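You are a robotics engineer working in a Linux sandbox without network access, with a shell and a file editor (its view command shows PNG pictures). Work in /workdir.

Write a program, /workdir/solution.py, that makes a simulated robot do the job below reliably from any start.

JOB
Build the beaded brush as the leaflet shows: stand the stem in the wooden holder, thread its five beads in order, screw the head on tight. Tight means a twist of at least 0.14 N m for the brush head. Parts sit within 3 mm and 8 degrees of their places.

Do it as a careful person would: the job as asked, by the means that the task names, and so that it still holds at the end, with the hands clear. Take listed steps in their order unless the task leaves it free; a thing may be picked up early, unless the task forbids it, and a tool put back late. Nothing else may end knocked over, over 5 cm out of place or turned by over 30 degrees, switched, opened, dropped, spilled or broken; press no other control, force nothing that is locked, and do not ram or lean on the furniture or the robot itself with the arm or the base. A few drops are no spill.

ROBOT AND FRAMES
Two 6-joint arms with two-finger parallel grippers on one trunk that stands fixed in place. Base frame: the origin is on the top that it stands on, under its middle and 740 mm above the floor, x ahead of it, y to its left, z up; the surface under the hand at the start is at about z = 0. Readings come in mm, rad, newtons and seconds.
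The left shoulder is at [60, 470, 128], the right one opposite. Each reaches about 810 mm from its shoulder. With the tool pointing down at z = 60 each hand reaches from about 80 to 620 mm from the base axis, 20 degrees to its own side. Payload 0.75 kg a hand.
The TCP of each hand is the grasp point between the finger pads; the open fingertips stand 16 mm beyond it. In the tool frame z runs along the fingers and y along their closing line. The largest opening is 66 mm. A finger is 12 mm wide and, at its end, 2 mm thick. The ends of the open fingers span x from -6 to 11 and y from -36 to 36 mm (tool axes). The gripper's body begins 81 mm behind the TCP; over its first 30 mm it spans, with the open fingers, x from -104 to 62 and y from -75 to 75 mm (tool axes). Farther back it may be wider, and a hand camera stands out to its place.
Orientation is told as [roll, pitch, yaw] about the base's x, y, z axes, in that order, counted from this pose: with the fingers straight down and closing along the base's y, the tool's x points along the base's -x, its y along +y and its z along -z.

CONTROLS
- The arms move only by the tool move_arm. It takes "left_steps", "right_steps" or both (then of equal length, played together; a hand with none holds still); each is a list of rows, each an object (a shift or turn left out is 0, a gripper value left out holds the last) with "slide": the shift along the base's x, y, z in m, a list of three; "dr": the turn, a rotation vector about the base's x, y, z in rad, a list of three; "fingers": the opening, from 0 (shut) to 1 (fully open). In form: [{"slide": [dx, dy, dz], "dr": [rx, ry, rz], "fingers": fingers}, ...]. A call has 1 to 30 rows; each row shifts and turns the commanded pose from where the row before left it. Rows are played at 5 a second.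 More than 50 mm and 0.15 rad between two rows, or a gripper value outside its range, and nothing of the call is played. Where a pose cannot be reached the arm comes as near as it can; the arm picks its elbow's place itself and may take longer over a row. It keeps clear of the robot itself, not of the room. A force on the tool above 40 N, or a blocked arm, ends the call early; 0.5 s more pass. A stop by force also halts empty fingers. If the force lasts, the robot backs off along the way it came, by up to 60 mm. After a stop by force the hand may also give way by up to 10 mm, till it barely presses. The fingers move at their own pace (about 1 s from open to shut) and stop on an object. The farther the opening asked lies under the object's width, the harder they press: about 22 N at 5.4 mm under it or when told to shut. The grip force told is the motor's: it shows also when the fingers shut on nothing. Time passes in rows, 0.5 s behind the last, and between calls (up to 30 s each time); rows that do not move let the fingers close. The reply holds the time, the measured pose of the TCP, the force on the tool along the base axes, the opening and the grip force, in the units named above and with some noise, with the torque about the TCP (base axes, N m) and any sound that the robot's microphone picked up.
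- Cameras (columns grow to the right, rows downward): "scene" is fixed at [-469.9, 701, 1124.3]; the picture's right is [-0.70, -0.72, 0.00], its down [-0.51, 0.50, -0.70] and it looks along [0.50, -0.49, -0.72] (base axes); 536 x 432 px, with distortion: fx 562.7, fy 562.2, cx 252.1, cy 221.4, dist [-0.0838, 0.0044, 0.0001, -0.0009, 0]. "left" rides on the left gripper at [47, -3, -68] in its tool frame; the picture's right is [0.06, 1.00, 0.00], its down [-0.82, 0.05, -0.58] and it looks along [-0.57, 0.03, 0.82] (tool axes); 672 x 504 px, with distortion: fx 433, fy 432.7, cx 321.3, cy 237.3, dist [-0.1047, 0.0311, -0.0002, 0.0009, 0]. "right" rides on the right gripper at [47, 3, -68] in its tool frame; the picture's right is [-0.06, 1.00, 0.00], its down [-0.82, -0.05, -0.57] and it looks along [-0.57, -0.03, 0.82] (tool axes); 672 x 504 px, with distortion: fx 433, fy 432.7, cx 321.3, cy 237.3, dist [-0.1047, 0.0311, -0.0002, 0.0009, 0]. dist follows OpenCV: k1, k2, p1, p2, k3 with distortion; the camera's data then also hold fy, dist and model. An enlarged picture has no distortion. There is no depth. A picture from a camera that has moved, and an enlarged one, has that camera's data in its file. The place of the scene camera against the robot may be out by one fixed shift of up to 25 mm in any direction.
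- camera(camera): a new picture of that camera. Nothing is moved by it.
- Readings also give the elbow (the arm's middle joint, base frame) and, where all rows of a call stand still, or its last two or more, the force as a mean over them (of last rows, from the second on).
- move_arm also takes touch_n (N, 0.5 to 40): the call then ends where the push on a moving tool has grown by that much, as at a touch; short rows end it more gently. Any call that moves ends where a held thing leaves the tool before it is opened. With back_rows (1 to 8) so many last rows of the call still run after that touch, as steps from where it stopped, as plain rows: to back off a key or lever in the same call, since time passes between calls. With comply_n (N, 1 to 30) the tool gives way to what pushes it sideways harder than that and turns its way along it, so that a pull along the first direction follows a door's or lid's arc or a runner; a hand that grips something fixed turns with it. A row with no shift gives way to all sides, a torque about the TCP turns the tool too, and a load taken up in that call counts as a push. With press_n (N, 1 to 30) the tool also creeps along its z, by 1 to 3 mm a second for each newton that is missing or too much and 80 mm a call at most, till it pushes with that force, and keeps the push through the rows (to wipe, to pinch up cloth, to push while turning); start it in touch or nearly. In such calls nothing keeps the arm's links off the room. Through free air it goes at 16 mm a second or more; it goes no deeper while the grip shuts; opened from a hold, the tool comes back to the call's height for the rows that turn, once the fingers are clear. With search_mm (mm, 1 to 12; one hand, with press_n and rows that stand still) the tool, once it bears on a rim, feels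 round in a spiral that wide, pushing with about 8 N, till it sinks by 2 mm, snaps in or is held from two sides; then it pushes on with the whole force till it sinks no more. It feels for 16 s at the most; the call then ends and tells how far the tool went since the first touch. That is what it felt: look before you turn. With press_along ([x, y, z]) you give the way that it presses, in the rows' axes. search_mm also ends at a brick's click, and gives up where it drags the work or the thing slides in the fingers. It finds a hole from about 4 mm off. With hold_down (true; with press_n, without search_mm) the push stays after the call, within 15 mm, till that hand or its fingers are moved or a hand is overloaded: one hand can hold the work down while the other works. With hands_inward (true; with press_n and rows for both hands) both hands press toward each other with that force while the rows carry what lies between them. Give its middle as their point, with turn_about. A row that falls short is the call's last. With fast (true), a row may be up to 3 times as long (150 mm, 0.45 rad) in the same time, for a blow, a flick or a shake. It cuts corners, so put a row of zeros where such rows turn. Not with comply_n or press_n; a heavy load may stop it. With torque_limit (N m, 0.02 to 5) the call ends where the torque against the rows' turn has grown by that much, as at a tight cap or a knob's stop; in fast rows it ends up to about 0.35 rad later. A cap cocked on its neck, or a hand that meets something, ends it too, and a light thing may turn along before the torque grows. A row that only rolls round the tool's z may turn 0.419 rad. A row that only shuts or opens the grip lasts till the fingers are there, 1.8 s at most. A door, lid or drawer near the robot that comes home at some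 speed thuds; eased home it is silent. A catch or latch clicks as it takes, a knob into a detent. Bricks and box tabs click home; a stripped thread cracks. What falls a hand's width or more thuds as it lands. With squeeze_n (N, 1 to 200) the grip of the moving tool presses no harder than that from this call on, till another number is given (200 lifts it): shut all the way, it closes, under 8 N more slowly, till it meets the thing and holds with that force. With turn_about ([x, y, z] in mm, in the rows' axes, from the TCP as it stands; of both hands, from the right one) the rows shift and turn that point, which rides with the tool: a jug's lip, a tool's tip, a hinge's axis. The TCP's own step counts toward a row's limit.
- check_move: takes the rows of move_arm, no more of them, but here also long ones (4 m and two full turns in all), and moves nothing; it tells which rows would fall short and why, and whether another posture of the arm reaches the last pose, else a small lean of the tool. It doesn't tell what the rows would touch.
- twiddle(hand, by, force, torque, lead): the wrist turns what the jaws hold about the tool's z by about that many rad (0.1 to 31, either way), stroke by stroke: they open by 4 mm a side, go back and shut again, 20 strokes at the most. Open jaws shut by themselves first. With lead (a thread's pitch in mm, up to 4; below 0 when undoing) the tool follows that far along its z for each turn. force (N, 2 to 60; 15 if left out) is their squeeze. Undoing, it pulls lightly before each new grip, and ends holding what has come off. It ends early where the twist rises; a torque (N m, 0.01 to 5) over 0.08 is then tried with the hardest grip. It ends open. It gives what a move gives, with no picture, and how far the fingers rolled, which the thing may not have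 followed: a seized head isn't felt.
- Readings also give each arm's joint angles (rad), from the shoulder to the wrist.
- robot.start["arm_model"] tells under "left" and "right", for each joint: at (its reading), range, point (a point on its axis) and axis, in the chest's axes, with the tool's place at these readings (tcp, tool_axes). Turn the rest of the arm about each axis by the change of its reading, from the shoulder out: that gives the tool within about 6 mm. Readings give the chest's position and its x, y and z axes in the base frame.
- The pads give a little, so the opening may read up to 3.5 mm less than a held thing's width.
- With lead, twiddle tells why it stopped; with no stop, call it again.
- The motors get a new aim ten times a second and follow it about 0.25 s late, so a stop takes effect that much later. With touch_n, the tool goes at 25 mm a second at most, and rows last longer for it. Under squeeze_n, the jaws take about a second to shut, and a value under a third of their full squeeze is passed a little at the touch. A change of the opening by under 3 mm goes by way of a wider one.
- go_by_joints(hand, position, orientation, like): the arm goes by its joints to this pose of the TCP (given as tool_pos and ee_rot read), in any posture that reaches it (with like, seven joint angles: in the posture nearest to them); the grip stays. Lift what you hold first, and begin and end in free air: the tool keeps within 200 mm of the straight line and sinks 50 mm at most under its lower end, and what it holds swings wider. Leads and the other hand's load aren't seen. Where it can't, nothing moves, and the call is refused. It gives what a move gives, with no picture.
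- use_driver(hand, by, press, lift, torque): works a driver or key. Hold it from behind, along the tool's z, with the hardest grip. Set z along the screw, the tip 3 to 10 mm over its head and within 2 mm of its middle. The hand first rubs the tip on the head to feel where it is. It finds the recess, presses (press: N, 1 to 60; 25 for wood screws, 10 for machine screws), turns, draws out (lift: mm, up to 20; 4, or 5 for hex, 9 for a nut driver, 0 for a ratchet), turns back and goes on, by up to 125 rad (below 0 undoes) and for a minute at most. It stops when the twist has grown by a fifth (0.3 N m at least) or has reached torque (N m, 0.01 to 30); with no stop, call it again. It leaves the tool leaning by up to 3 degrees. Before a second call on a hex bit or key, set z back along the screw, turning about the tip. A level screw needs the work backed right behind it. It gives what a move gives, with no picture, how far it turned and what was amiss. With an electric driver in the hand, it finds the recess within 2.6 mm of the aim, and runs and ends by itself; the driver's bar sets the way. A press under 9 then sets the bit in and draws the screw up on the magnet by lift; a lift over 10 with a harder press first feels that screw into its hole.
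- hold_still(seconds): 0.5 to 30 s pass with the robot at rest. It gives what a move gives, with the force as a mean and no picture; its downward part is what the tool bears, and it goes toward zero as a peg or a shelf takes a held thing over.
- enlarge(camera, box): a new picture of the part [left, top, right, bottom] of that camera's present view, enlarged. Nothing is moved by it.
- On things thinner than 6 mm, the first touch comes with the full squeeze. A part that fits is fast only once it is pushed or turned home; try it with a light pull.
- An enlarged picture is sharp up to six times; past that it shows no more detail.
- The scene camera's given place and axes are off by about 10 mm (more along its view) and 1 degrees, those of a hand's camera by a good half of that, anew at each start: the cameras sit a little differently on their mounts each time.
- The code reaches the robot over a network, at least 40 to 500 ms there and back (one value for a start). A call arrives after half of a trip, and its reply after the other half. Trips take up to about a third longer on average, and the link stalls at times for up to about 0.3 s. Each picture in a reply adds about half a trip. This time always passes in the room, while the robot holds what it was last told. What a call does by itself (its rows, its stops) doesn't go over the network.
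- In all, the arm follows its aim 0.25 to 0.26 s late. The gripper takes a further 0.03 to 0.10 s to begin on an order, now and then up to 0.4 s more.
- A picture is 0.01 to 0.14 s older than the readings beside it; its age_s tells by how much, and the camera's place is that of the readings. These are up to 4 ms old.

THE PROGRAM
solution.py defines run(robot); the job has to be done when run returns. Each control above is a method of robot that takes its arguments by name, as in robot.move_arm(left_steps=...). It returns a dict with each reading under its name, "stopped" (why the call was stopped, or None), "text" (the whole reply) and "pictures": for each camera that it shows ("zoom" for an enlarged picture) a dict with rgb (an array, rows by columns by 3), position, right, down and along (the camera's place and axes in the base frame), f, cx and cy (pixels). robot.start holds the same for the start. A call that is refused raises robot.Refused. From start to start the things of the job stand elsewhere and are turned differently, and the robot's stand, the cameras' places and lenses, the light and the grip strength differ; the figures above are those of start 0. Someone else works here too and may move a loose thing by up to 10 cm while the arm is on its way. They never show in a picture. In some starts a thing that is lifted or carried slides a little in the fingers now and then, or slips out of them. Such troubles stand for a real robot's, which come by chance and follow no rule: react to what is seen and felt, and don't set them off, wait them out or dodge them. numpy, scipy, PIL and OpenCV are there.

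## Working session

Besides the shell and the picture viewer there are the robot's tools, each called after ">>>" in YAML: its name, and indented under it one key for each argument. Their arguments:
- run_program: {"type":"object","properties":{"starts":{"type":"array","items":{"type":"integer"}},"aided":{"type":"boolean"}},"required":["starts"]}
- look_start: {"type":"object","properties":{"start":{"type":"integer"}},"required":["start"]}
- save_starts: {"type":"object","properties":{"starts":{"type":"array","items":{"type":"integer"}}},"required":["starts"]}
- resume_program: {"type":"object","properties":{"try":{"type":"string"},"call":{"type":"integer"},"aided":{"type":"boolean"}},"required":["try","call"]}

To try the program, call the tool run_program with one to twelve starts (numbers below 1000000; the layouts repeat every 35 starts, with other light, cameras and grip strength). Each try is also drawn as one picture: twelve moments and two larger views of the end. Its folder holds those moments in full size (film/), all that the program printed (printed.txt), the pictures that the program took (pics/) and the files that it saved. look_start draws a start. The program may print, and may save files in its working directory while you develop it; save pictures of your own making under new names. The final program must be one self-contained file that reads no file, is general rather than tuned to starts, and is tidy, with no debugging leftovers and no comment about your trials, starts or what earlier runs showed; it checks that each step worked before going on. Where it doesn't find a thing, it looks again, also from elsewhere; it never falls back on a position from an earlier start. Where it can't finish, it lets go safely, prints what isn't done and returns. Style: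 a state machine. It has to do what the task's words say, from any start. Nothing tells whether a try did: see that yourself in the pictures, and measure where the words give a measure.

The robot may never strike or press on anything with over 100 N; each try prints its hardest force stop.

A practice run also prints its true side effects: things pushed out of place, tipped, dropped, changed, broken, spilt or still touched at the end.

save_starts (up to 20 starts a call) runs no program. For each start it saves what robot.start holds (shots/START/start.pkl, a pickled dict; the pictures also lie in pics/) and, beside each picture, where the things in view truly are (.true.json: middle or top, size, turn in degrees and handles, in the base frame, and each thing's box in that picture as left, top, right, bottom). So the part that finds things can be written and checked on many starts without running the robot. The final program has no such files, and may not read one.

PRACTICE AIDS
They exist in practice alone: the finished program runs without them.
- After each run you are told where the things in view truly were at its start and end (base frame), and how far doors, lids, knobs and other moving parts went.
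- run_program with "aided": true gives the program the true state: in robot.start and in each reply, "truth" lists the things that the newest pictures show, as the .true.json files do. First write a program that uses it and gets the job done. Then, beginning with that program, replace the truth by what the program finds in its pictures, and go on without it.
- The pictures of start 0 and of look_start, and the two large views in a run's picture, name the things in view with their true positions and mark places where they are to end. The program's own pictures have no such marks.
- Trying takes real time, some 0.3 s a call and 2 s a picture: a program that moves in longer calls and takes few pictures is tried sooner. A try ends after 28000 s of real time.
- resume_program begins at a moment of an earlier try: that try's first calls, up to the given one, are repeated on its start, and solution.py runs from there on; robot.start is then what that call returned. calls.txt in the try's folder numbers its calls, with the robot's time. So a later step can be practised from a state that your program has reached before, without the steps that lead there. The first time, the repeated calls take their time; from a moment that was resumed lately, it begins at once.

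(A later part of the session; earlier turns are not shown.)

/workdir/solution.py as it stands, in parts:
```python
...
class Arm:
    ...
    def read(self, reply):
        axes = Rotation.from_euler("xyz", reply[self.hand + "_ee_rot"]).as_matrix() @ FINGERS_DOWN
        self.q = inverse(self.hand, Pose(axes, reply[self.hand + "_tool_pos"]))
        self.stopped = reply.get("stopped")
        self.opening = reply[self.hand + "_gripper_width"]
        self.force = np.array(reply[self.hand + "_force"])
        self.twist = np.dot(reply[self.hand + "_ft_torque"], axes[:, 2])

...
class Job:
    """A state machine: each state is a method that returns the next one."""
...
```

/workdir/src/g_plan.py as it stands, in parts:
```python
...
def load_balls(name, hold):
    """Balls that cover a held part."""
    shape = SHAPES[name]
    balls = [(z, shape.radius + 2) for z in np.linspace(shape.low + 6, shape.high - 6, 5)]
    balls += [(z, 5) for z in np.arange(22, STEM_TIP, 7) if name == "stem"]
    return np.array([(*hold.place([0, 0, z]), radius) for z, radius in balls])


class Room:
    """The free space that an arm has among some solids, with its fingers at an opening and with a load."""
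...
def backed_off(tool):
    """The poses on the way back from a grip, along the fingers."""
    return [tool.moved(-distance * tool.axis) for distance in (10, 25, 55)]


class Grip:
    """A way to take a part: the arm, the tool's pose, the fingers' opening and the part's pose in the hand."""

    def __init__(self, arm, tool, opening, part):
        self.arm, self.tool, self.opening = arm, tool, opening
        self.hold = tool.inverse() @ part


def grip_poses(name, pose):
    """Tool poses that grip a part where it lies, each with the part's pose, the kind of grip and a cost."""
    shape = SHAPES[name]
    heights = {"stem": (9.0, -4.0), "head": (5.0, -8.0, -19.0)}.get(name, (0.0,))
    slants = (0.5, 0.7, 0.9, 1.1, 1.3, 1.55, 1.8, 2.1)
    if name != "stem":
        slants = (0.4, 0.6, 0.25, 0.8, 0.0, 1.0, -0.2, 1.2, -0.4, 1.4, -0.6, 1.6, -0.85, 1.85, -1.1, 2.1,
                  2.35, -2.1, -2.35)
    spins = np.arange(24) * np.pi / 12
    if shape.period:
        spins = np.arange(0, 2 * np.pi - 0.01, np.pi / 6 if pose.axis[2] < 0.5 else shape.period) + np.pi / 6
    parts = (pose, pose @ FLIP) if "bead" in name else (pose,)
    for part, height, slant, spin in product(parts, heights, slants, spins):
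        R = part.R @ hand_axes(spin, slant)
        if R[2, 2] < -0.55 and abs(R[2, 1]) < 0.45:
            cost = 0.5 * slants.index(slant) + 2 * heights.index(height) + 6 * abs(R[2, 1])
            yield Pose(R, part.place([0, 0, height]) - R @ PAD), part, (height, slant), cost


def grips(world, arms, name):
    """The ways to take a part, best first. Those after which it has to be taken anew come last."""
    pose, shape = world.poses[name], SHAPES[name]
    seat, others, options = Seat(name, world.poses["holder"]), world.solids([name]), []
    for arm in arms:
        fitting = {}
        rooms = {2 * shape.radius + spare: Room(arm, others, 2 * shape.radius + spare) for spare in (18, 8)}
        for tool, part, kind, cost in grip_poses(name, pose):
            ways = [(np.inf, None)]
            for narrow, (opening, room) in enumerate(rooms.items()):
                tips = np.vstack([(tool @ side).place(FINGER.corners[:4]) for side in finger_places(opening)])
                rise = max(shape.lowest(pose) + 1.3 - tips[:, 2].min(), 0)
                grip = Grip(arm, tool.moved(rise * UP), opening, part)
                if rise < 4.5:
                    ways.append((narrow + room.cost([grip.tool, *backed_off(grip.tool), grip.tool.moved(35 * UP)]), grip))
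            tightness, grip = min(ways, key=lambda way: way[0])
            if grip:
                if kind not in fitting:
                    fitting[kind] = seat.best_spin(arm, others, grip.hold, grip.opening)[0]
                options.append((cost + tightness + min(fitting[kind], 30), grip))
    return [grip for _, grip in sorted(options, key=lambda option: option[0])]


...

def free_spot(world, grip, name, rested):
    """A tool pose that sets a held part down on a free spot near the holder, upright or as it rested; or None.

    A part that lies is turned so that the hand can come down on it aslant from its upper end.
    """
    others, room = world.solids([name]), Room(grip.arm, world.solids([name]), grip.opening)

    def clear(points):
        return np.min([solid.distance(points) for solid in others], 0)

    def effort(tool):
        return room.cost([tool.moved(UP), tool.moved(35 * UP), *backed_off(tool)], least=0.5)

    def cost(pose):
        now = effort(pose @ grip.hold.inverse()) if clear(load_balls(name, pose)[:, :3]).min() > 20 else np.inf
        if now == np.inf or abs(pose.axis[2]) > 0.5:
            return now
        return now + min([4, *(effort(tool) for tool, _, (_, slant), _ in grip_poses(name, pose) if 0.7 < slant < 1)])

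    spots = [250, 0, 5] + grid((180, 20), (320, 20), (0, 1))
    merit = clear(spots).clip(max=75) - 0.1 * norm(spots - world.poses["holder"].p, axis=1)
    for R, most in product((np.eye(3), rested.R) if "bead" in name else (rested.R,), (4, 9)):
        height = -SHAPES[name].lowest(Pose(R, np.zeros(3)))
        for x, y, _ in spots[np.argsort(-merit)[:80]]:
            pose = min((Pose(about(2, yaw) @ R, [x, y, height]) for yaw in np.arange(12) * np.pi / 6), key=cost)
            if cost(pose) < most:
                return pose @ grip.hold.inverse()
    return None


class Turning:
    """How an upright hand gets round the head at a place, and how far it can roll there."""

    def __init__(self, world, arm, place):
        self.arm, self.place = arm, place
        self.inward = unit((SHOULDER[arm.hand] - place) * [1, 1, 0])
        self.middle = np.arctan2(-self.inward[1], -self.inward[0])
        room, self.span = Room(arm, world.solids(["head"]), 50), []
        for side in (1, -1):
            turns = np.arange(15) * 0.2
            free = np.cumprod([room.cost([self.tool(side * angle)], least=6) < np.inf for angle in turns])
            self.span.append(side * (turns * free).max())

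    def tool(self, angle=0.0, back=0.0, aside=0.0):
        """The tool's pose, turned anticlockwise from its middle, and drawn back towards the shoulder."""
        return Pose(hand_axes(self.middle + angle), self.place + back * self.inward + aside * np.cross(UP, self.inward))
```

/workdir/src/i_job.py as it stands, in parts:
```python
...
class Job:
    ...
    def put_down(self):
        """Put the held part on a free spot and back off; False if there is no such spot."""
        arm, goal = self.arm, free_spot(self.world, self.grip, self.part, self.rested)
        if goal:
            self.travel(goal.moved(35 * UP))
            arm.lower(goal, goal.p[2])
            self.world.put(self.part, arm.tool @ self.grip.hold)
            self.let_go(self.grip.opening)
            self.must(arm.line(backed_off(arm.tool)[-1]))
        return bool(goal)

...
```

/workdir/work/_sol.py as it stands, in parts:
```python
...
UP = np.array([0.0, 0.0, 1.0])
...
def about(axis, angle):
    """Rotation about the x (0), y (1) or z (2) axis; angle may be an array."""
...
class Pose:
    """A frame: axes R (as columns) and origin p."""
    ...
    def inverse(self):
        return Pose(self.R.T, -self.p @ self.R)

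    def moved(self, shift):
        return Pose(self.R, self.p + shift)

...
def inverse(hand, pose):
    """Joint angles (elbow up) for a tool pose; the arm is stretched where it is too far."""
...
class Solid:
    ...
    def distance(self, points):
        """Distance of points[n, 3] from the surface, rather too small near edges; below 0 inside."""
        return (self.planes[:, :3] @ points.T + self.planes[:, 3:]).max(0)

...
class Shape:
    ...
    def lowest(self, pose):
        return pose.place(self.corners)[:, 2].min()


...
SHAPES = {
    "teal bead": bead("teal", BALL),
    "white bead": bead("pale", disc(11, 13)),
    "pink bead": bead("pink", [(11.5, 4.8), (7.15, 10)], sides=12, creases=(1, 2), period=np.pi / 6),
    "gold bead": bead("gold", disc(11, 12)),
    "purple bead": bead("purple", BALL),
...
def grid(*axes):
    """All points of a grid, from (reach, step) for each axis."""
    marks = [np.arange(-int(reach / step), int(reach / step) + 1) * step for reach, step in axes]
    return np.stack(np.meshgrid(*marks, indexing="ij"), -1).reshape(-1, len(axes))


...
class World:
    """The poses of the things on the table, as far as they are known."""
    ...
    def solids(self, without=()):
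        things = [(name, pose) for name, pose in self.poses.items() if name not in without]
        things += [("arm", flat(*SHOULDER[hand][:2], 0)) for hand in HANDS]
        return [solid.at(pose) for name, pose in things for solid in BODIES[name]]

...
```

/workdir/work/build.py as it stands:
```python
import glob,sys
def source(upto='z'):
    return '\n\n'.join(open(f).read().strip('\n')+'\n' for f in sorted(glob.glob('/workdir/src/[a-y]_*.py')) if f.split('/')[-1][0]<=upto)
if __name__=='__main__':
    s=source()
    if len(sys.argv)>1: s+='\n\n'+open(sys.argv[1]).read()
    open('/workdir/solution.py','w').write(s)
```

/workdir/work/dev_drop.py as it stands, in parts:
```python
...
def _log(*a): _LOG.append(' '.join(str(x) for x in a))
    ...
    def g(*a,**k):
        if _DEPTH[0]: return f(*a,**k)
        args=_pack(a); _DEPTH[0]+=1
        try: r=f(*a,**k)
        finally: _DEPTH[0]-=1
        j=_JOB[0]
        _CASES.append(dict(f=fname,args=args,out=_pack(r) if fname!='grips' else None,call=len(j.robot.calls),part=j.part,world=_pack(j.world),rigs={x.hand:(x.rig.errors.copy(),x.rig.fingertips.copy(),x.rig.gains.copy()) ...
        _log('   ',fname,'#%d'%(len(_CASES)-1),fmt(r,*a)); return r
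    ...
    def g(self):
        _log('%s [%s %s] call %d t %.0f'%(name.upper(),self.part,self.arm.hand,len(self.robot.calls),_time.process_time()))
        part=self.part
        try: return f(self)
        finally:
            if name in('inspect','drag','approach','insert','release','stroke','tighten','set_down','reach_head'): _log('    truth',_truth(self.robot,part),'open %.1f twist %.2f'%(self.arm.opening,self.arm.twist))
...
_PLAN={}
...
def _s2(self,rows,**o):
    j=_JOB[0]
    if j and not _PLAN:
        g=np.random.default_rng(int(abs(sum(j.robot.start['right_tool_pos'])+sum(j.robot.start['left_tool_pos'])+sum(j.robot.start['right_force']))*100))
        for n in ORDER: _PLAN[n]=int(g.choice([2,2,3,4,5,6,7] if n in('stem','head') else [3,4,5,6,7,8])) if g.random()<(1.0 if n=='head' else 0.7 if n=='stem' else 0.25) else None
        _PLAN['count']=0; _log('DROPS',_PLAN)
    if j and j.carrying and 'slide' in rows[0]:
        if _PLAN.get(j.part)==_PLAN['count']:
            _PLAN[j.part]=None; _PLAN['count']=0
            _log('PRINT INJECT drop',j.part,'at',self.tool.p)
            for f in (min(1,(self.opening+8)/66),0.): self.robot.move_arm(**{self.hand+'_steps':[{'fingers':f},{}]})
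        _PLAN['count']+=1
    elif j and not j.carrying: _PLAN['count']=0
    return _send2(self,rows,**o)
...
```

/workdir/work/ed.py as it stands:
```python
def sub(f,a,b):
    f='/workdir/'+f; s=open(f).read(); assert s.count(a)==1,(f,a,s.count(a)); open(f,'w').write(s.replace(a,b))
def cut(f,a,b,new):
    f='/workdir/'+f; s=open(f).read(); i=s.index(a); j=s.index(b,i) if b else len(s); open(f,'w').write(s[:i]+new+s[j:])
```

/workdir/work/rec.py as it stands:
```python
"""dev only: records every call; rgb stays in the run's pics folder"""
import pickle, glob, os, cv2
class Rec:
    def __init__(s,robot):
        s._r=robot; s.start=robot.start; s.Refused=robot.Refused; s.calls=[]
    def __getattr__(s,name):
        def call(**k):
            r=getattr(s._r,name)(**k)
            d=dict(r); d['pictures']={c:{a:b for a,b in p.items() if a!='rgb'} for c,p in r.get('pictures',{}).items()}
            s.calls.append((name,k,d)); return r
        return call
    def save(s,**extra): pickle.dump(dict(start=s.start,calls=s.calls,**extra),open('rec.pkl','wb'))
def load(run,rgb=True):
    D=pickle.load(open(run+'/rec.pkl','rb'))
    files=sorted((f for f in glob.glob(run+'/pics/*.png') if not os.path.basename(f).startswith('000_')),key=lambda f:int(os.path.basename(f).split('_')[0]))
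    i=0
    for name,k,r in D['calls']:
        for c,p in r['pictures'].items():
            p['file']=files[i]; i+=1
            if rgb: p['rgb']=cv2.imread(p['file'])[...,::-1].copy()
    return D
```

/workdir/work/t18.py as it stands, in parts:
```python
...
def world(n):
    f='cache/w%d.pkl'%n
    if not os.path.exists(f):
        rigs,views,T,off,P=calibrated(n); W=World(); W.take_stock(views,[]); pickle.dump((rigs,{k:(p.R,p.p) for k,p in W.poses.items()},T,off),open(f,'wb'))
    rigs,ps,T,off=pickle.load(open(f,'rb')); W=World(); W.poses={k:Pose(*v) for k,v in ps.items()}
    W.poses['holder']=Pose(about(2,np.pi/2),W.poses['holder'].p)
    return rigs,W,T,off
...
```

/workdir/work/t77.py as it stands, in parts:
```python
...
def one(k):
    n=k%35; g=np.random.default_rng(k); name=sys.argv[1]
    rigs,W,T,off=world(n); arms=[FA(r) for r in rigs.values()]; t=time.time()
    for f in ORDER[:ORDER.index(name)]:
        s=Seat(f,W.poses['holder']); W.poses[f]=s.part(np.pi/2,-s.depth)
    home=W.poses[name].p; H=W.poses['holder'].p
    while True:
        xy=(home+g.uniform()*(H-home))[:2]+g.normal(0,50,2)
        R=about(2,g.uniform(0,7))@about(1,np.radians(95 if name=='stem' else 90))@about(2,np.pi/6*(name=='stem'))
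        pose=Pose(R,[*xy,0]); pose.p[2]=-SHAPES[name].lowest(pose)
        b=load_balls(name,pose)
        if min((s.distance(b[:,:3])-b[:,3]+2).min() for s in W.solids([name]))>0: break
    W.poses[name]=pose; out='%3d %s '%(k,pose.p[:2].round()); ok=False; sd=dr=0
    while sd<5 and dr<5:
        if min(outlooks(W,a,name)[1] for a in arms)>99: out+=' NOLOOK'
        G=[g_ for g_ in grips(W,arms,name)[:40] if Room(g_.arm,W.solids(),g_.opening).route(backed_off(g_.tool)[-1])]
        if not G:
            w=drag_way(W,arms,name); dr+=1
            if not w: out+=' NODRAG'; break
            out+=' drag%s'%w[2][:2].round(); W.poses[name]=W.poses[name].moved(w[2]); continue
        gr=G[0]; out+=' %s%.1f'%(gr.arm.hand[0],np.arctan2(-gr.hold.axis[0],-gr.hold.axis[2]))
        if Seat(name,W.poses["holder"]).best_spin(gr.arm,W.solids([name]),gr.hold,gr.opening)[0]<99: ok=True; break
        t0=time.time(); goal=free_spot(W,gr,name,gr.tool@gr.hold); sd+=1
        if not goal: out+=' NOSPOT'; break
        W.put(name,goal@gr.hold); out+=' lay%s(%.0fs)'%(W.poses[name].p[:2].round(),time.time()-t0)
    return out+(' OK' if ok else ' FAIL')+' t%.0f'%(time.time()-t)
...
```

```bash
cd /workdir/work && export OMP_NUM_THREADS=1 OPENBLAS_NUM_THREADS=1 && python3 - <<'E'
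from ed import *
sub('src/g_plan.py','slants = (0.5, 0.7, 0.9, 1.1,','slants = (0.5, 0.7, 0.8, 0.95, 1.1,')
sub('src/g_plan.py','if 0.7 < slant < 1)])','if slant == 0.8)])')
E
timeout 570 python3 t77.py stem 0 140 > t77.out; grep -c OK t77.out; grep -v OK t77.out; grep "lay.*lay\|NOLOOK" t77.out | grep OK; awk '{print $NF}' t77.out | sort | uniq -c
```

```text
114
  8 [ 268. -287.]  r1.6 lay[  70. -200.](2s) r1.6 lay[  70. -200.](2s) r1.6 lay[  70. -200.](2s) r1.6 lay[  70. -200.](2s) r1.6 lay[  70. -200.](2s) FAIL t11
 12 [ 135. -184.]  r1.6 lay[ 210. -320.](1s) r1.1 lay[ 210. -320.](1s) r1.1 lay[ 210. -320.](1s) r1.1 lay[ 210. -320.](1s) r1.1 lay[ 210. -320.](1s) FAIL t6
 19 [ 119. -201.]  r0.9 lay[  70. -280.](1s) r1.0 lay[  70. -280.](1s) r1.0 lay[  70. -280.](1s) r1.0 lay[  70. -280.](1s) r1.0 lay[  70. -280.](1s) FAIL t7
 22 [ 195. -200.]  r1.3 lay[ 150. -200.](3s) r1.3 lay[ 150. -200.](3s) r1.3 lay[ 150. -200.](3s) r1.3 lay[ 150. -200.](3s) r1.3 lay[ 150. -200.](3s) FAIL t18
 32 [ 400. -165.]  drag[-32. -32.] drag[-17. -42.] drag[-32. -32.] drag[-42. -17.] drag[-45.   0.] FAIL t1
 35 [226.  11.]  l1.8 lay[270.   0.](4s) r1.3 lay[ 130. -260.](2s) r1.1 lay[ 130. -260.](2s) r1.1 lay[ 130. -260.](2s) r1.1 lay[ 130. -260.](2s) FAIL t13
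 43 [ 222. -196.]  r1.6 lay[  70. -200.](2s) r1.6 lay[  70. -200.](2s) r1.6 lay[  70. -200.](2s) r1.6 lay[  70. -200.](2s) r1.5 lay[  70. -200.](2s) FAIL t11
 47 [ 134. -145.]  r2.1 lay[ 210. -320.](1s) r0.9 lay[ 210. -320.](1s) r0.9 lay[ 210. -320.](1s) r0.9 lay[ 210. -320.](1s) r0.9 lay[ 210. -320.](1s) FAIL t6
 51 [  97. -173.]  r2.1 lay[  70. -120.](2s) r1.5 lay[  70. -120.](2s) r0.9 lay[  70. -120.](1s) r0.9 lay[  70. -120.](1s) r0.9 lay[  70. -120.](1s) FAIL t10
 54 [ 182. -186.]  r1.6 lay[  70. -280.](1s) r1.6 lay[  70. -280.](1s) r1.6 lay[  70. -280.](1s) r1.6 lay[  70. -280.](1s) r1.6 lay[  70. -280.](1s) FAIL t7
 56 [182.  13.]  l1.8 lay[ 90. 120.](3s) l1.8 lay[ 90. 120.](3s) l1.8 lay[ 90. 120.](3s) l1.8 lay[ 90. 120.](3s) l1.8 lay[ 90. 120.](4s) FAIL t19
 57 [ 265. -131.]  drag[32. 32.] r1.8 lay[ 150. -200.](3s) r1.6 lay[ 150. -200.](3s) r1.6 lay[ 150. -200.](3s) r1.6 lay[ 150. -200.](3s) r1.6 lay[ 150. -200.](3s) FAIL t18
 61 [ 256. -253.]  drag[-45.   0.] drag[-32. -32.] drag[-45.   0.] drag[-32.  32.] r1.8 lay[ 370. -140.](4s) r1.6 lay[ 370. -140.](4s) r1.6 lay[ 370. -140.](4s) r1.6 lay[ 370. -140.](4s) r1.6 lay[ 370. -140.](4s) FAIL t21
 78 [ 213. -232.]  r1.6 lay[  70. -200.](2s) r1.6 lay[  70. -200.](2s) r1.6 lay[  70. -200.](2s) r1.6 lay[  70. -200.](2s) r1.6 lay[  70. -200.](2s) FAIL t9
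 82 [ 164. -186.]  r1.1 lay[ 210. -320.](1s) r1.1 lay[ 210. -320.](1s) r1.1 lay[ 210. -320.](1s) r1.1 lay[ 210. -320.](1s) r1.1 lay[ 210. -320.](1s) FAIL t5
 86 [ 115. -127.]  r1.8 lay[  70. -120.](1s) r1.8 lay[  70. -120.](1s) r1.8 lay[  70. -120.](1s) r1.8 lay[  70. -120.](1s) r1.8 lay[  70. -120.](1s) FAIL t9
 89 [ 147. -180.]  r1.3 lay[  70. -280.](1s) r0.9 lay[  70. -280.](1s) r0.9 lay[  70. -280.](1s) r0.9 lay[  70. -280.](1s) r0.9 lay[  70. -280.](1s) FAIL t7
 91 [ 174. -231.]  drag[ 42. -17.] r1.3 lay[ 270. -240.](1s) r1.1 lay[ 270. -240.](1s) r1.1 lay[ 270. -240.](1s) r1.1 lay[ 270. -240.](1s) r1.1 lay[ 270. -240.](1s) FAIL t9
113 [315. -80.]  r1.6 lay[  70. -200.](1s) r1.6 lay[  70. -200.](1s) r1.6 lay[  70. -200.](2s) r1.6 lay[  70. -200.](2s) r1.6 lay[  70. -200.](2s) FAIL t9
117 [ 212. -192.]  r1.3 lay[ 210. -320.](1s) r0.9 lay[ 210. -320.](1s) r0.9 lay[ 210. -320.](1s) r0.9 lay[ 210. -320.](1s) r0.9 lay[ 210. -320.](1s) FAIL t4
123 [  87. -208.]  r1.3 lay[110. -80.](3s) r1.1 lay[110. -80.](2s) r1.1 lay[110. -80.](2s) r1.1 lay[110. -80.](2s) r1.1 lay[110. -80.](2s) FAIL t14
124 [ 247. -267.]  r1.6 lay[  70. -280.](1s) r1.6 lay[  70. -280.](1s) r1.6 lay[  70. -280.](1s) r1.6 lay[  70. -280.](1s) r1.6 lay[  70. -280.](1s) FAIL t7
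126 [  85. -116.]  r1.3 lay[ 270. -240.](2s) r1.3 lay[ 270. -240.](2s) r1.3 lay[ 270. -240.](2s) r1.3 lay[ 270. -240.](2s) r1.3 lay[ 270. -240.](2s) FAIL t11
127 [ 210. -124.]  r1.6 lay[ 150. -200.](3s) r1.5 lay[ 150. -200.](3s) r1.5 lay[ 150. -200.](3s) r1.5 lay[ 150. -200.](3s) r1.5 lay[ 150. -200.](3s) FAIL t17
130 [ 336. -133.]  r1.8 lay[  90. -140.](3s) r1.8 lay[  90. -140.](3s) r1.8 lay[  90. -140.](3s) r1.8 lay[  90. -140.](3s) r1.8 lay[  90. -140.](3s) FAIL t18
134 [ 157. -136.]  r1.6 lay[ 210. -220.](2s) r1.5 lay[ 210. -220.](2s) r1.5 lay[ 210. -220.](2s) r1.5 lay[ 210. -220.](2s) r1.5 lay[ 210. -220.](2s) FAIL t10
 15 [ 231. -166.]  r1.6 lay[ 250. -180.](3s) r1.3 lay[ 250. -180.](3s) r1.1 OK t6
 36 [ 188. -106.]  r1.6 lay[ 310. -140.](3s) r1.3 lay[ 310. -140.](3s) r1.1 OK t8
 53 [ 215. -157.]  r1.8 lay[110. -80.](3s) r1.6 lay[110. -80.](3s) r1.0 OK t8
 59 [334.  29.]  l1.6 lay[ 150. -140.](3s) r1.6 lay[ 170. -140.](4s) l1.1 OK t8
 65 [ 212. -192.]  r2.1 lay[ 130. -120.](2s) r1.8 lay[ 130. -120.](3s) r0.9 OK t6
 69 [  20. -164.]  l2.1 lay[290.  80.](4s) l1.8 lay[290.  80.](4s) l1.1 OK t9
 72 [  56. -119.]  r1.8 lay[130. -20.](3s) l1.8 lay[130. -20.](1s) r0.9 OK t6
 80 [ 374. -169.]  r2.1 lay[ 390. -100.](3s) r1.5 lay[ 390. -100.](3s) l0.9 OK t7
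     56 t0
     16 t1
      2 t10
      3 t11
      1 t13
      1 t14
      1 t17
      3 t18
      1 t19
      3 t2
      1 t21
      9 t3
     19 t4
      5 t5
      6 t6
      5 t7
      3 t8
      5 t9
```

```bash
cd /workdir/work && export OMP_NUM_THREADS=1 OPENBLAS_NUM_THREADS=1 && timeout 570 python3 t77.py head 0 105 > t77h.out; grep -c OK t77h.out; grep -v OK t77h.out; grep "lay.*lay\|NOLOOK" t77h.out | grep OK; awk '{print $NF}' t77h.out | sort | uniq -c
```

```text
105
     45 t1
     52 t2
      5 t3
      1 t4
      2 t5
```

```bash
cd /workdir/work && export OMP_NUM_THREADS=1 OPENBLAS_NUM_THREADS=1 && python3 - <<'E'
from ed import *
sub('src/g_plan.py','slants = (0.5, 0.7, 0.8, 0.95, 1.1,','slants = (0.5, 0.7, 0.9, 1.1,')
cut('src/g_plan.py','def free_spot(world','class Turning','''def free_spot(world, arms, grip, name, rested):
    """A tool pose that sets a held part down on a free spot near the holder, upright or as it rested; or None.

    If that can be done, the part is set down so that it can be fitted with the next grip.
    """
    others, room, later = world.solids([name]), Room(grip.arm, world.solids([name]), grip.opening), World()

    def clear(points):
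        return np.min([solid.distance(points) for solid in others], 0)

    def cost(pose):
        tool = pose @ grip.hold.inverse()
        if clear(load_balls(name, pose)[:, :3]).min() < 20:
            return np.inf
        return room.cost([tool.moved(UP), tool.moved(35 * UP), *backed_off(tool)], least=0.5)

    def poses():
        spots = [250, 0, 5] + grid((180, 30), (330, 30), (0, 1))
        merit = clear(spots).clip(max=75) - 0.1 * norm(spots - world.poses["holder"].p, axis=1)
        for R, (x, y, _) in product([np.eye(3)] * ("bead" in name) + [rested.R], spots[np.argsort(-merit)[:50]]):
            z = -SHAPES[name].lowest(Pose(R, np.zeros(3)))
            turned = [Pose(about(2, yaw) @ R, [x, y, z]) for yaw in np.arange(12) * np.pi / 6]
            yield from (pose for pose in sorted(turned, key=cost) if cost(pose) < 6)

    def handy(pose):
        later.poses = {**world.poses, name: pose}
        return any(other.fits for other in grips(later, arms, name))

    pose = next(filter(handy, islice(poses(), 150)), None) or next(poses(), None)
    return pose and pose @ grip.hold.inverse()


''')
sub('src/g_plan.py','''    """A way to take a part: the arm, the tool's pose, the fingers' opening and the part's pose in the hand."""
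''','''    """A way to take a part: the arm, the tool's pose, the fingers' opening and the part's pose in the hand.

    fits: whether the part can be brought to its seat with this grip.
    """
''')
sub('src/g_plan.py','''        self.hold = tool.inverse() @ part
''','''        self.hold, self.fits = tool.inverse() @ part, False
''')
sub('src/g_plan.py','''                options.append((cost + tightness + min(fitting[kind], 30), grip))''','''                grip.fits = fitting[kind] < np.inf
                options.append((cost + tightness + min(fitting[kind], 30), grip))''')
sub('src/i_job.py','free_spot(self.world, self.grip,','free_spot(self.world, self.arms, self.grip,')
sub('work/t77.py','free_spot(W,gr,','free_spot(W,arms,gr,')
E
timeout 570 python3 t77.py stem 0 140 > t77.out; grep -c OK t77.out; grep -v OK t77.out; grep "lay.*lay\|NOLOOK" t77.out | grep OK; awk '{print $NF}' t77.out | sort | uniq -c | tr '\n' ' '
```

```text
139
 32 [ 400. -165.]  drag[-32. -32.] drag[-17. -42.] drag[-32. -32.] drag[-42. -17.] drag[-45.   0.] FAIL t1
     61 t0      74 t1       3 t2       2 t3 
```

```bash
cd /workdir/work && export OMP_NUM_THREADS=1 OPENBLAS_NUM_THREADS=1 && python3 - <<'E'
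from ed import *
sub('src/g_plan.py','1.3, 1.55, 1.8, 2.1)\n','1.3, 1.55, 1.8, 2.1, -1.55, -1.9)\n')
E
timeout 570 python3 t77.py stem 0 350 > t77.out; grep -c OK t77.out; grep -v OK t77.out; grep "lay.*lay\|NOLOOK\|drag" t77.out | grep OK; awk '{print $NF}' t77.out | sort | uniq -c | tr '\n' ' '
```

```text
349
327 [114. -64.]  l1.8 lay[310. 270.](19s) l1.6 lay[310. 270.](19s) l0.9 lay[310. 270.](21s) l0.9 lay[310. 270.](22s) l0.9 lay[310. 270.](20s) FAIL t104
 18 [273. -75.]  drag[45.  0.] r-1.6 lay[100. -90.](0s) r0.9 OK t2
 26 [ 205. -211.]  drag[ -0. -45.] r0.9 OK t1
 57 [ 265. -131.]  drag[32. 32.] r1.8 lay[ 160. -180.](0s) r0.9 OK t1
 61 [ 256. -253.]  drag[-45.   0.] r-1.6 lay[ 370. -150.](0s) r1.1 OK t1
 67 [ 293. -199.]  drag[-45.   0.] r0.9 OK t1
 74 [ 144. -183.]  drag[ 42. -17.] r1.1 OK t1
 91 [ 174. -231.]  drag[ 42. -17.] r1.3 lay[ 280. -240.](0s) r0.9 OK t1
104 [215. -75.]  drag[17. 42.] r1.3 lay[ 220. -300.](0s) r0.9 OK t2
137 [ 384. -226.]  drag[-17.  42.] r1.3 lay[ 190. -150.](0s) r0.9 OK t1
139 [ 220. -114.]  drag[ 42. -17.] l1.1 OK t1
140 [ 290. -142.]  drag[42. 17.] r1.8 lay[ 100. -270.](0s) r0.9 OK t1
158 [ 56. -34.]  drag[ 42. -17.] l0.9 OK t1
162 [ 241. -134.]  drag[42. 17.] r1.6 lay[ 160. -180.](0s) r0.9 OK t1
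178 [ 292. -184.]  drag[42. 17.] r0.9 OK t1
184 [ 416. -268.]  drag[42. 17.] r0.9 OK t1
201 [ 245. -207.]  drag[-32. -32.] r-1.6 lay[ 370. -150.](0s) r1.1 OK t1
204 [  17. -198.]  drag[-42. -17.] r1.3 lay[ 160. -120.](0s) l1.1 OK t2
227 [ 343. -207.]  drag[45.  0.] r0.9 OK t1
257 [264. -48.]  drag[-17. -42.] r0.9 OK t1
263 [ 299. -134.]  drag[45.  0.] r1.3 lay[100. -90.](1s) r0.9 OK t2
267 [ 225. -263.]  drag[-45.   0.] r1.8 lay[ 160. -180.](0s) r0.9 OK t1
277 [ 285. -190.]  drag[-42. -17.] r1.8 lay[ 190. -150.](0s) l1.1 OK t1
284 [143. -73.]  drag[-42.  17.] r1.1 OK t1
288 [219. -70.]  drag[ 42. -17.] r1.3 lay[  70. -210.](0s) l0.9 OK t2
303 [310. -18.]  drag[ 32. -32.] r1.1 OK t1
311 [ 252. -267.]  drag[42. 17.] r1.1 OK t1
326 [147.  24.]  drag[-17.  42.] l1.6 lay[400.  90.](0s) r1.1 OK t2
334 [ 166. -243.]  drag[-17.  42.] r1.3 lay[  70. -270.](0s) r0.9 OK t1
343 [ 251. -100.]  drag[ 42. -17.] r1.6 lay[ 310. -120.](0s) l1.1 OK t1
    122 t0     196 t1       1 t104      23 t2       2 t3       6 t4 
```

```bash
cd /workdir/work && export OMP_NUM_THREADS=1 OPENBLAS_NUM_THREADS=1 && timeout 570 python3 t77.py head 0 140 > t77h.out; grep -c OK t77h.out; grep -v OK t77h.out; grep "lay.*lay\|NOLOOK\|drag" t77h.out | grep OK; awk '{print $NF}' t77h.out | sort | uniq -c | tr '\n' ' '
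```

```text
140
     66 t1      63 t2       4 t3       5 t4       2 t5 
```

```bash
cd /workdir/work && cat dev_drop.py > dev_stem.py && python3 - <<'E'
p='dev_stem.py'; s=open(p).read()
s=s.replace("        _PLAN['count']=0; _log('DROPS',_PLAN)","        _PLAN['stem']=int(g.choice([2,2,2,3,3,4,5])); _PLAN['count']=0; _log('DROPS',_PLAN)")
s=s.replace("min(1,(self.opening+8)/66)","min(1,(self.opening+20)/66)")
s+='''
_acc=Job.accept
def _a(self):
    _acc(self); return self.finish
Job.accept=_a
'''
open(p,'w').write(s)
E
cd .. && python3 work/build.py work/dev_stem.py && python3 -c "import ast;ast.parse(open('solution.py').read())"
```

```text
(no output)
```

>>> run_program:
  starts: [148,154,156,157,159,161,162,164]
  aided: true

```text
start 148: the program ran to its end; ended at 311 s after 202 calls; force stops 0; side effects: none; picture: runs/038_start148/film.png
truly, at the start (base frame, mm): brush stem middle [197.0, -296.0, 68.0], turned -93.0 degrees; teal bead middle [116.0, -122.0, 9.0], turned 148.0 degrees; white bead middle [257.0, -197.0, 7.0], turned -75.0 degrees; pink bead middle [186.0, 279.0, 10.0], turned -29.0 degrees; gold bead middle [248.0, -33.0, 6.0], turned 140.0 degrees; purple bead middle [304.0, 17.0, 9.0], turned -126.0 degrees; brush head middle [159.0, -176.0, 35.0], turned 59.0 degrees; parts board middle [196.0, -326.0, 12.0], turned -93.0 degrees; orange bead middle [195.0, 160.0, 19.0], turned -90.0 degrees; leaflet middle [469.0, -69.0, 133.0], turned -99.0 degrees
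truly, at the end (base frame, mm): brush stem middle [180.0, -100.0, 72.0], turned -90.0 degrees; teal bead middle [116.0, -122.0, 9.0], turned 148.0 degrees; white bead middle [257.0, -197.0, 7.0], turned -75.0 degrees; pink bead middle [186.0, 279.0, 10.0], turned -29.0 degrees; gold bead middle [248.0, -33.0, 6.0], turned 140.0 degrees; purple bead middle [304.0, 17.0, 9.0], turned -126.0 degrees; brush head middle [159.0, -176.0, 35.0], turned 59.0 degrees; parts board middle [189.0, -343.0, 12.0], turned -92.0 degrees; orange bead middle [195.0, 160.0, 19.0], turned -90.0 degrees; black bead middle [145.0, 135.0, 17.0], turned -90.0 degrees
stem: it left the fingers
stem: looking again
Not done: the teal bead is not fitted, the white bead is not fitted, the pink bead is not fitted, the gold bead is not fitted, the purple bead is not fitted, the head is not fitted, the head is not tight.

start 154: the program ran to its end; ended at 400 s after 255 calls; force stops 0; side effects: none; picture: runs/038_start154/film.png
truly, at the start (base frame, mm): brush stem middle [57.0, -252.0, 68.0], turned -88.0 degrees; teal bead middle [165.0, 256.0, 9.0], turned 148.0 degrees; white bead middle [290.0, -30.0, 7.0], turned 86.0 degrees; pink bead middle [64.0, 91.0, 10.0], turned 54.0 degrees; gold bead middle [261.0, -154.0, 6.0], turned -59.0 degrees; purple bead middle [203.0, 50.0, 19.0], turned 48.0 degrees; brush head middle [152.0, -52.0, 35.0], turned -51.0 degrees; leaflet middle [426.0, -67.0, 133.0], turned -90.0 degrees; parts board middle [58.0, -282.0, 12.0], turned -88.0 degrees; orange bead middle [195.0, 160.0, 19.0], turned -90.0 degrees
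truly, at the end (base frame, mm): brush stem middle [180.0, -100.0, 72.0], turned -90.0 degrees; teal bead middle [165.0, 256.0, 9.0], turned 148.0 degrees; white bead middle [290.0, -30.0, 7.0], turned 86.0 degrees; pink bead middle [64.0, 91.0, 10.0], turned 54.0 degrees; gold bead middle [264.0, -169.0, 6.0], turned -92.0 degrees; purple bead middle [203.0, 50.0, 19.0], turned 48.0 degrees; brush head middle [152.0, -52.0, 35.0], turned -51.0 degrees; parts board middle [57.0, -283.0, 12.0], turned -88.0 degrees; orange bead middle [195.0, 160.0, 19.0], turned -90.0 degrees; black bead middle [145.0, 135.0, 17.0], turned -90.0 degrees
stem: it left the fingers
stem: looking again
Not done: the teal bead is not fitted, the white bead is not fitted, the pink bead is not fitted, the gold bead is not fitted, the purple bead is not fitted, the head is not fitted, the head is not tight.

start 156: the program ran to its end; ended at 832 s after 558 calls; force stops 1, the hardest at 55 N; side effects: none; picture: runs/038_start156/film.png
truly, at the start (base frame, mm): brush stem middle [37.0, -262.0, 68.0], turned -68.0 degrees; teal bead middle [260.0, -36.0, 9.0], turned 50.0 degrees; white bead middle [179.0, -235.0, 7.0], turned -175.0 degrees; pink bead middle [156.0, 302.0, 10.0], turned 61.0 degrees; gold bead middle [247.0, -275.0, 6.0], turned 132.0 degrees; purple bead middle [52.0, 136.0, 9.0], turned 45.0 degrees; brush head middle [154.0, -186.0, 35.0], turned 36.0 degrees; leaflet middle [430.0, -76.0, 133.0], turned -84.0 degrees; parts board middle [170.0, 110.0, 9.0], turned -90.0 degrees; orange bead middle [195.0, 160.0, 19.0], turned -90.0 degrees; black bead middle [145.0, 135.0, 17.0], turned -90.0 degrees; parts board middle [49.0,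 -290.0, 12.0], turned -68.0 degrees
truly, at the end (base frame, mm): brush stem middle [30.0, -146.0, 7.0], turned 128.0 degrees; teal bead middle [260.0, -36.0, 9.0], turned 50.0 degrees; white bead middle [179.0, -235.0, 7.0], turned -175.0 degrees; pink bead middle [156.0, 302.0, 10.0], turned 61.0 degrees; gold bead middle [247.0, -275.0, 6.0], turned 132.0 degrees; purple bead middle [52.0, 136.0, 9.0], turned 45.0 degrees; brush head middle [154.0, -186.0, 35.0], turned 36.0 degrees; parts board middle [49.0, -290.0, 12.0], turned -68.0 degrees; orange bead middle [195.0, 160.0, 19.0], turned -90.0 degrees; black bead middle [145.0, 135.0, 17.0], turned -90.0 degrees
stem: it left the fingers
stem: looking again
stem: looking again
stem: looking again
stem: looking again
stem: the arm was stopped
Not done: the stem is not fitted, the teal bead is not fitted, the white bead is not fitted, the pink bead is not fitted, the gold bead is not fitted, the purple bead is not fitted, the head is not fitted, the head is not tight.

start 157: the program ran to its end; ended at 340 s after 206 calls; force stops 0; side effects: none; picture: runs/038_start157/film.png
truly, at the start (base frame, mm): brush stem middle [296.0, -217.0, 68.0], turned -87.0 degrees; teal bead middle [209.0, -230.0, 9.0], turned -31.0 degrees; white bead middle [153.0, -91.0, 7.0], turned -16.0 degrees; pink bead middle [317.0, -146.0, 11.0], turned 97.0 degrees; gold bead middle [187.0, -24.0, 6.0], turned 120.0 degrees; purple bead middle [163.0, 166.0, 9.0], turned -19.0 degrees; brush head middle [301.0, -406.0, 35.0], turned -131.0 degrees; parts board middle [298.0, -247.0, 12.0], turned -87.0 degrees; orange bead middle [295.0, 160.0, 19.0], turned -90.0 degrees; black bead middle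 [245.0, 135.0, 17.0], turned -90.0 degrees; parts board middle [270.0, 110.0, 9.0], turned -90.0 degrees
truly, at the end (base frame, mm): brush stem middle [280.0, -100.0, 72.0], turned -90.0 degrees; teal bead middle [209.0, -230.0, 9.0], turned -31.0 degrees; white bead middle [153.0, -91.0, 7.0], turned -16.0 degrees; pink bead middle [308.0, -56.0, 11.0], turned 178.0 degrees; gold bead middle [187.0, -24.0, 6.0], turned 120.0 degrees; purple bead middle [163.0, 166.0, 9.0], turned -19.0 degrees; brush head middle [301.0, -406.0, 35.0], turned -131.0 degrees; orange bead middle [295.0, 160.0, 19.0], turned -90.0 degrees; black bead middle [245.0, 135.0, 17.0], turned -90.0 degrees
stem: it left the fingers
stem: looking again
Not done: the teal bead is not fitted, the white bead is not fitted, the pink bead is not fitted, the gold bead is not fitted, the purple bead is not fitted, the head is not fitted, the head is not tight.

start 159: the program ran to its end; ended at 626 s after 392 calls; force stops 0; side effects: none; picture: runs/038_start159/film.png
truly, at the start (base frame, mm): brush stem middle [186.0, -290.0, 68.0], turned -76.0 degrees; teal bead middle [29.0, -185.0, 9.0], turned 41.0 degrees; white bead middle [365.0, 84.0, 7.0], turned 69.0 degrees; pink bead middle [-9.0, 91.0, 10.0], turned 110.0 degrees; gold bead middle [239.0, -23.0, 6.0], turned 62.0 degrees; purple bead middle [221.0, 243.0, 9.0], turned 154.0 degrees; brush head middle [110.0, -140.0, 35.0], turned -31.0 degrees; leaflet middle [393.0, -181.0, 133.0], turned -94.0 degrees; parts board middle [194.0, -319.0, 12.0], turned -76.0 degrees; orange bead middle [195.0, 160.0, 19.0], turned -90.0 degrees
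truly, at the end (base frame, mm): brush stem middle [204.0, -301.0, 66.0], turned -93.0 degrees; teal bead middle [29.0, -185.0, 9.0], turned 41.0 degrees; white bead middle [365.0, 84.0, 7.0], turned 69.0 degrees; pink bead middle [-9.0, 91.0, 10.0], turned 110.0 degrees; gold bead middle [239.0, -23.0, 6.0], turned 62.0 degrees; purple bead middle [221.0, 243.0, 9.0], turned 154.0 degrees; brush head middle [110.0, -140.0, 35.0], turned -32.0 degrees; parts board middle [194.0, -319.0, 12.0], turned -76.0 degrees; leaflet middle [393.0, -181.0, 133.0], turned -94.0 degrees; orange bead middle [195.0, 160.0, 19.0], turned -90.0 degrees; black bead middle [145.0, 135.0, 17.0], turned -90.0 degrees
stem: it left the fingers
stem: looking again
stem: looking again
stem: looking again
stem: looking again
stem: looking again
Not done: the stem is not fitted, the teal bead is not fitted, the white bead is not fitted, the pink bead is not fitted, the gold bead is not fitted, the purple bead is not fitted, the head is not fitted, the head is not tight.

start 161: the program ran to its end; ended at 572 s after 396 calls; force stops 0; side effects: none; picture: runs/038_start161/film.png
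truly, at the start (base frame, mm): brush stem middle [104.0, -213.0, 68.0], turned -69.0 degrees; white bead middle [291.0, 2.0, 7.0], turned -21.0 degrees; pink bead middle [138.0, 40.0, 10.0], turned 148.0 degrees; gold bead middle [202.0, -189.0, 6.0], turned 5.0 degrees; purple bead middle [129.0, -74.0, 9.0], turned -129.0 degrees; brush head middle [195.0, -123.0, 35.0], turned -160.0 degrees; orange bead middle [245.0, 210.0, 19.0], turned -90.0 degrees; black bead middle [195.0, 185.0, 17.0], turned -90.0 degrees; parts board middle [220.0, 160.0, 9.0], turned -90.0 degrees; parts board middle [115.0, -241.0, 12.0], turned -69.0 degrees; leaflet middle [443.0, -59.0, 133.0], turned -85.0 degrees
truly, at the end (base frame, mm): brush stem middle [230.0, -50.0, 72.0], turned 150.0 degrees; white bead middle [291.0, 2.0, 7.0], turned -21.0 degrees; pink bead middle [136.0, 55.0, 10.0], turned 154.0 degrees; gold bead middle [202.0, -189.0, 6.0], turned 5.0 degrees; purple bead middle [129.0, -74.0, 9.0], turned -129.0 degrees; brush head middle [195.0, -123.0, 35.0], turned -160.0 degrees; orange bead middle [245.0, 210.0, 19.0], turned -90.0 degrees; parts board middle [115.0, -241.0, 12.0], turned -69.0 degrees; black bead middle [195.0, 185.0, 17.0], turned -90.0 degrees; parts board middle [220.0, 160.0, 9.0], turned -90.0 degrees
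stem: it left the fingers
stem: looking again
Not done: the teal bead is not fitted, the white bead is not fitted, the pink bead is not fitted, the gold bead is not fitted, the purple bead is not fitted, the head is not fitted, the head is not tight.

start 162: the program ran to its end; ended at 433 s after 253 calls; force stops 0; side effects: none; picture: runs/038_start162/film.png
truly, at the start (base frame, mm): brush stem middle [262.0, -188.0, 68.0], turned -87.0 degrees; teal bead middle [140.0, -47.0, 9.0], turned 15.0 degrees; white bead middle [18.0, 312.0, 7.0], turned -7.0 degrees; pink bead middle [311.0, -22.0, 10.0], turned 47.0 degrees; purple bead middle [268.0, 36.0, 19.0], turned 21.0 degrees; brush head middle [121.0, -104.0, 35.0], turned 178.0 degrees; orange bead middle [258.0, 182.0, 19.0], turned -93.0 degrees; parts board middle [230.0, 133.0, 9.0], turned -93.0 degrees; black bead middle [207.0, 159.0, 17.0], turned -93.0 degrees; leaflet middle [474.0, -67.0, 133.0], turned -95.0 degrees; parts board middle [264.0, -218.0, 12.0], turned -87.0 degrees
truly, at the end (base frame, mm): brush stem middle [230.0, -50.0, 72.0], turned -150.0 degrees; teal bead middle [140.0, -47.0, 9.0], turned 15.0 degrees; white bead middle [18.0, 312.0, 7.0], turned -7.0 degrees; pink bead middle [311.0, -22.0, 10.0], turned 47.0 degrees; gold bead middle [54.0, 60.0, 6.0], turned 124.0 degrees; purple bead middle [268.0, 36.0, 19.0], turned 21.0 degrees; brush head middle [121.0, -104.0, 35.0], turned 178.0 degrees; parts board middle [264.0, -218.0, 12.0], turned -86.0 degrees; orange bead middle [258.0, 182.0, 19.0], turned -93.0 degrees; black bead middle [207.0, 159.0, 17.0], turned -93.0 degrees; parts board middle [230.0, 133.0, 9.0], turned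 -93.0 degrees
stem: it left the fingers
stem: looking again
Not done: the teal bead is not fitted, the white bead is not fitted, the pink bead is not fitted, the gold bead is not fitted, the purple bead is not fitted, the head is not fitted, the head is not tight.

start 164: the program ran to its end; ended at 507 s after 317 calls; force stops 0; side effects: none; picture: runs/038_start164/film.png
truly, at the start (base frame, mm): brush stem middle [280.0, -166.0, 68.0], turned -92.0 degrees; teal bead middle [128.0, -41.0, 9.0], turned 9.0 degrees; white bead middle [300.0, -77.0, 7.0], turned 77.0 degrees; pink bead middle [60.0, 70.0, 10.0], turned -128.0 degrees; gold bead middle [107.0, 173.0, 6.0], turned -86.0 degrees; brush head middle [192.0, 57.0, 35.0], turned -77.0 degrees; leaflet middle [466.0, -107.0, 133.0], turned -100.0 degrees; parts board middle [278.0, -196.0, 12.0], turned -92.0 degrees; orange bead middle [245.0, 260.0, 19.0], turned -90.0 degrees; parts board middle [220.0, 210.0, 9.0], turned -90.0 degrees; black bead middle [195.0, 235.0, 17.0], turned -90.0 degrees
truly, at the end (base frame, mm): brush stem middle [230.0, 0.0, 72.0], turned 151.0 degrees; teal bead middle [128.0, -41.0, 9.0], turned 9.0 degrees; white bead middle [300.0, -77.0, 7.0], turned 77.0 degrees; pink bead middle [60.0, 70.0, 10.0], turned -128.0 degrees; gold bead middle [107.0, 173.0, 6.0], turned -86.0 degrees; brush head middle [192.0, 57.0, 35.0], turned -77.0 degrees; orange bead middle [245.0, 260.0, 19.0], turned -90.0 degrees; black bead middle [195.0, 235.0, 17.0], turned -90.0 degrees; parts board middle [220.0, 210.0, 9.0], turned -90.0 degrees; parts board middle [264.0, -166.0, 12.0], turned -85.0 degrees
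stem: it left the fingers
stem: looking again
stem: it did not go in
Not done: the teal bead is not fitted, the white bead is not fitted, the pink bead is not fitted, the gold bead is not fitted, the purple bead is not fitted, the head is not fitted, the head is not tight.
```

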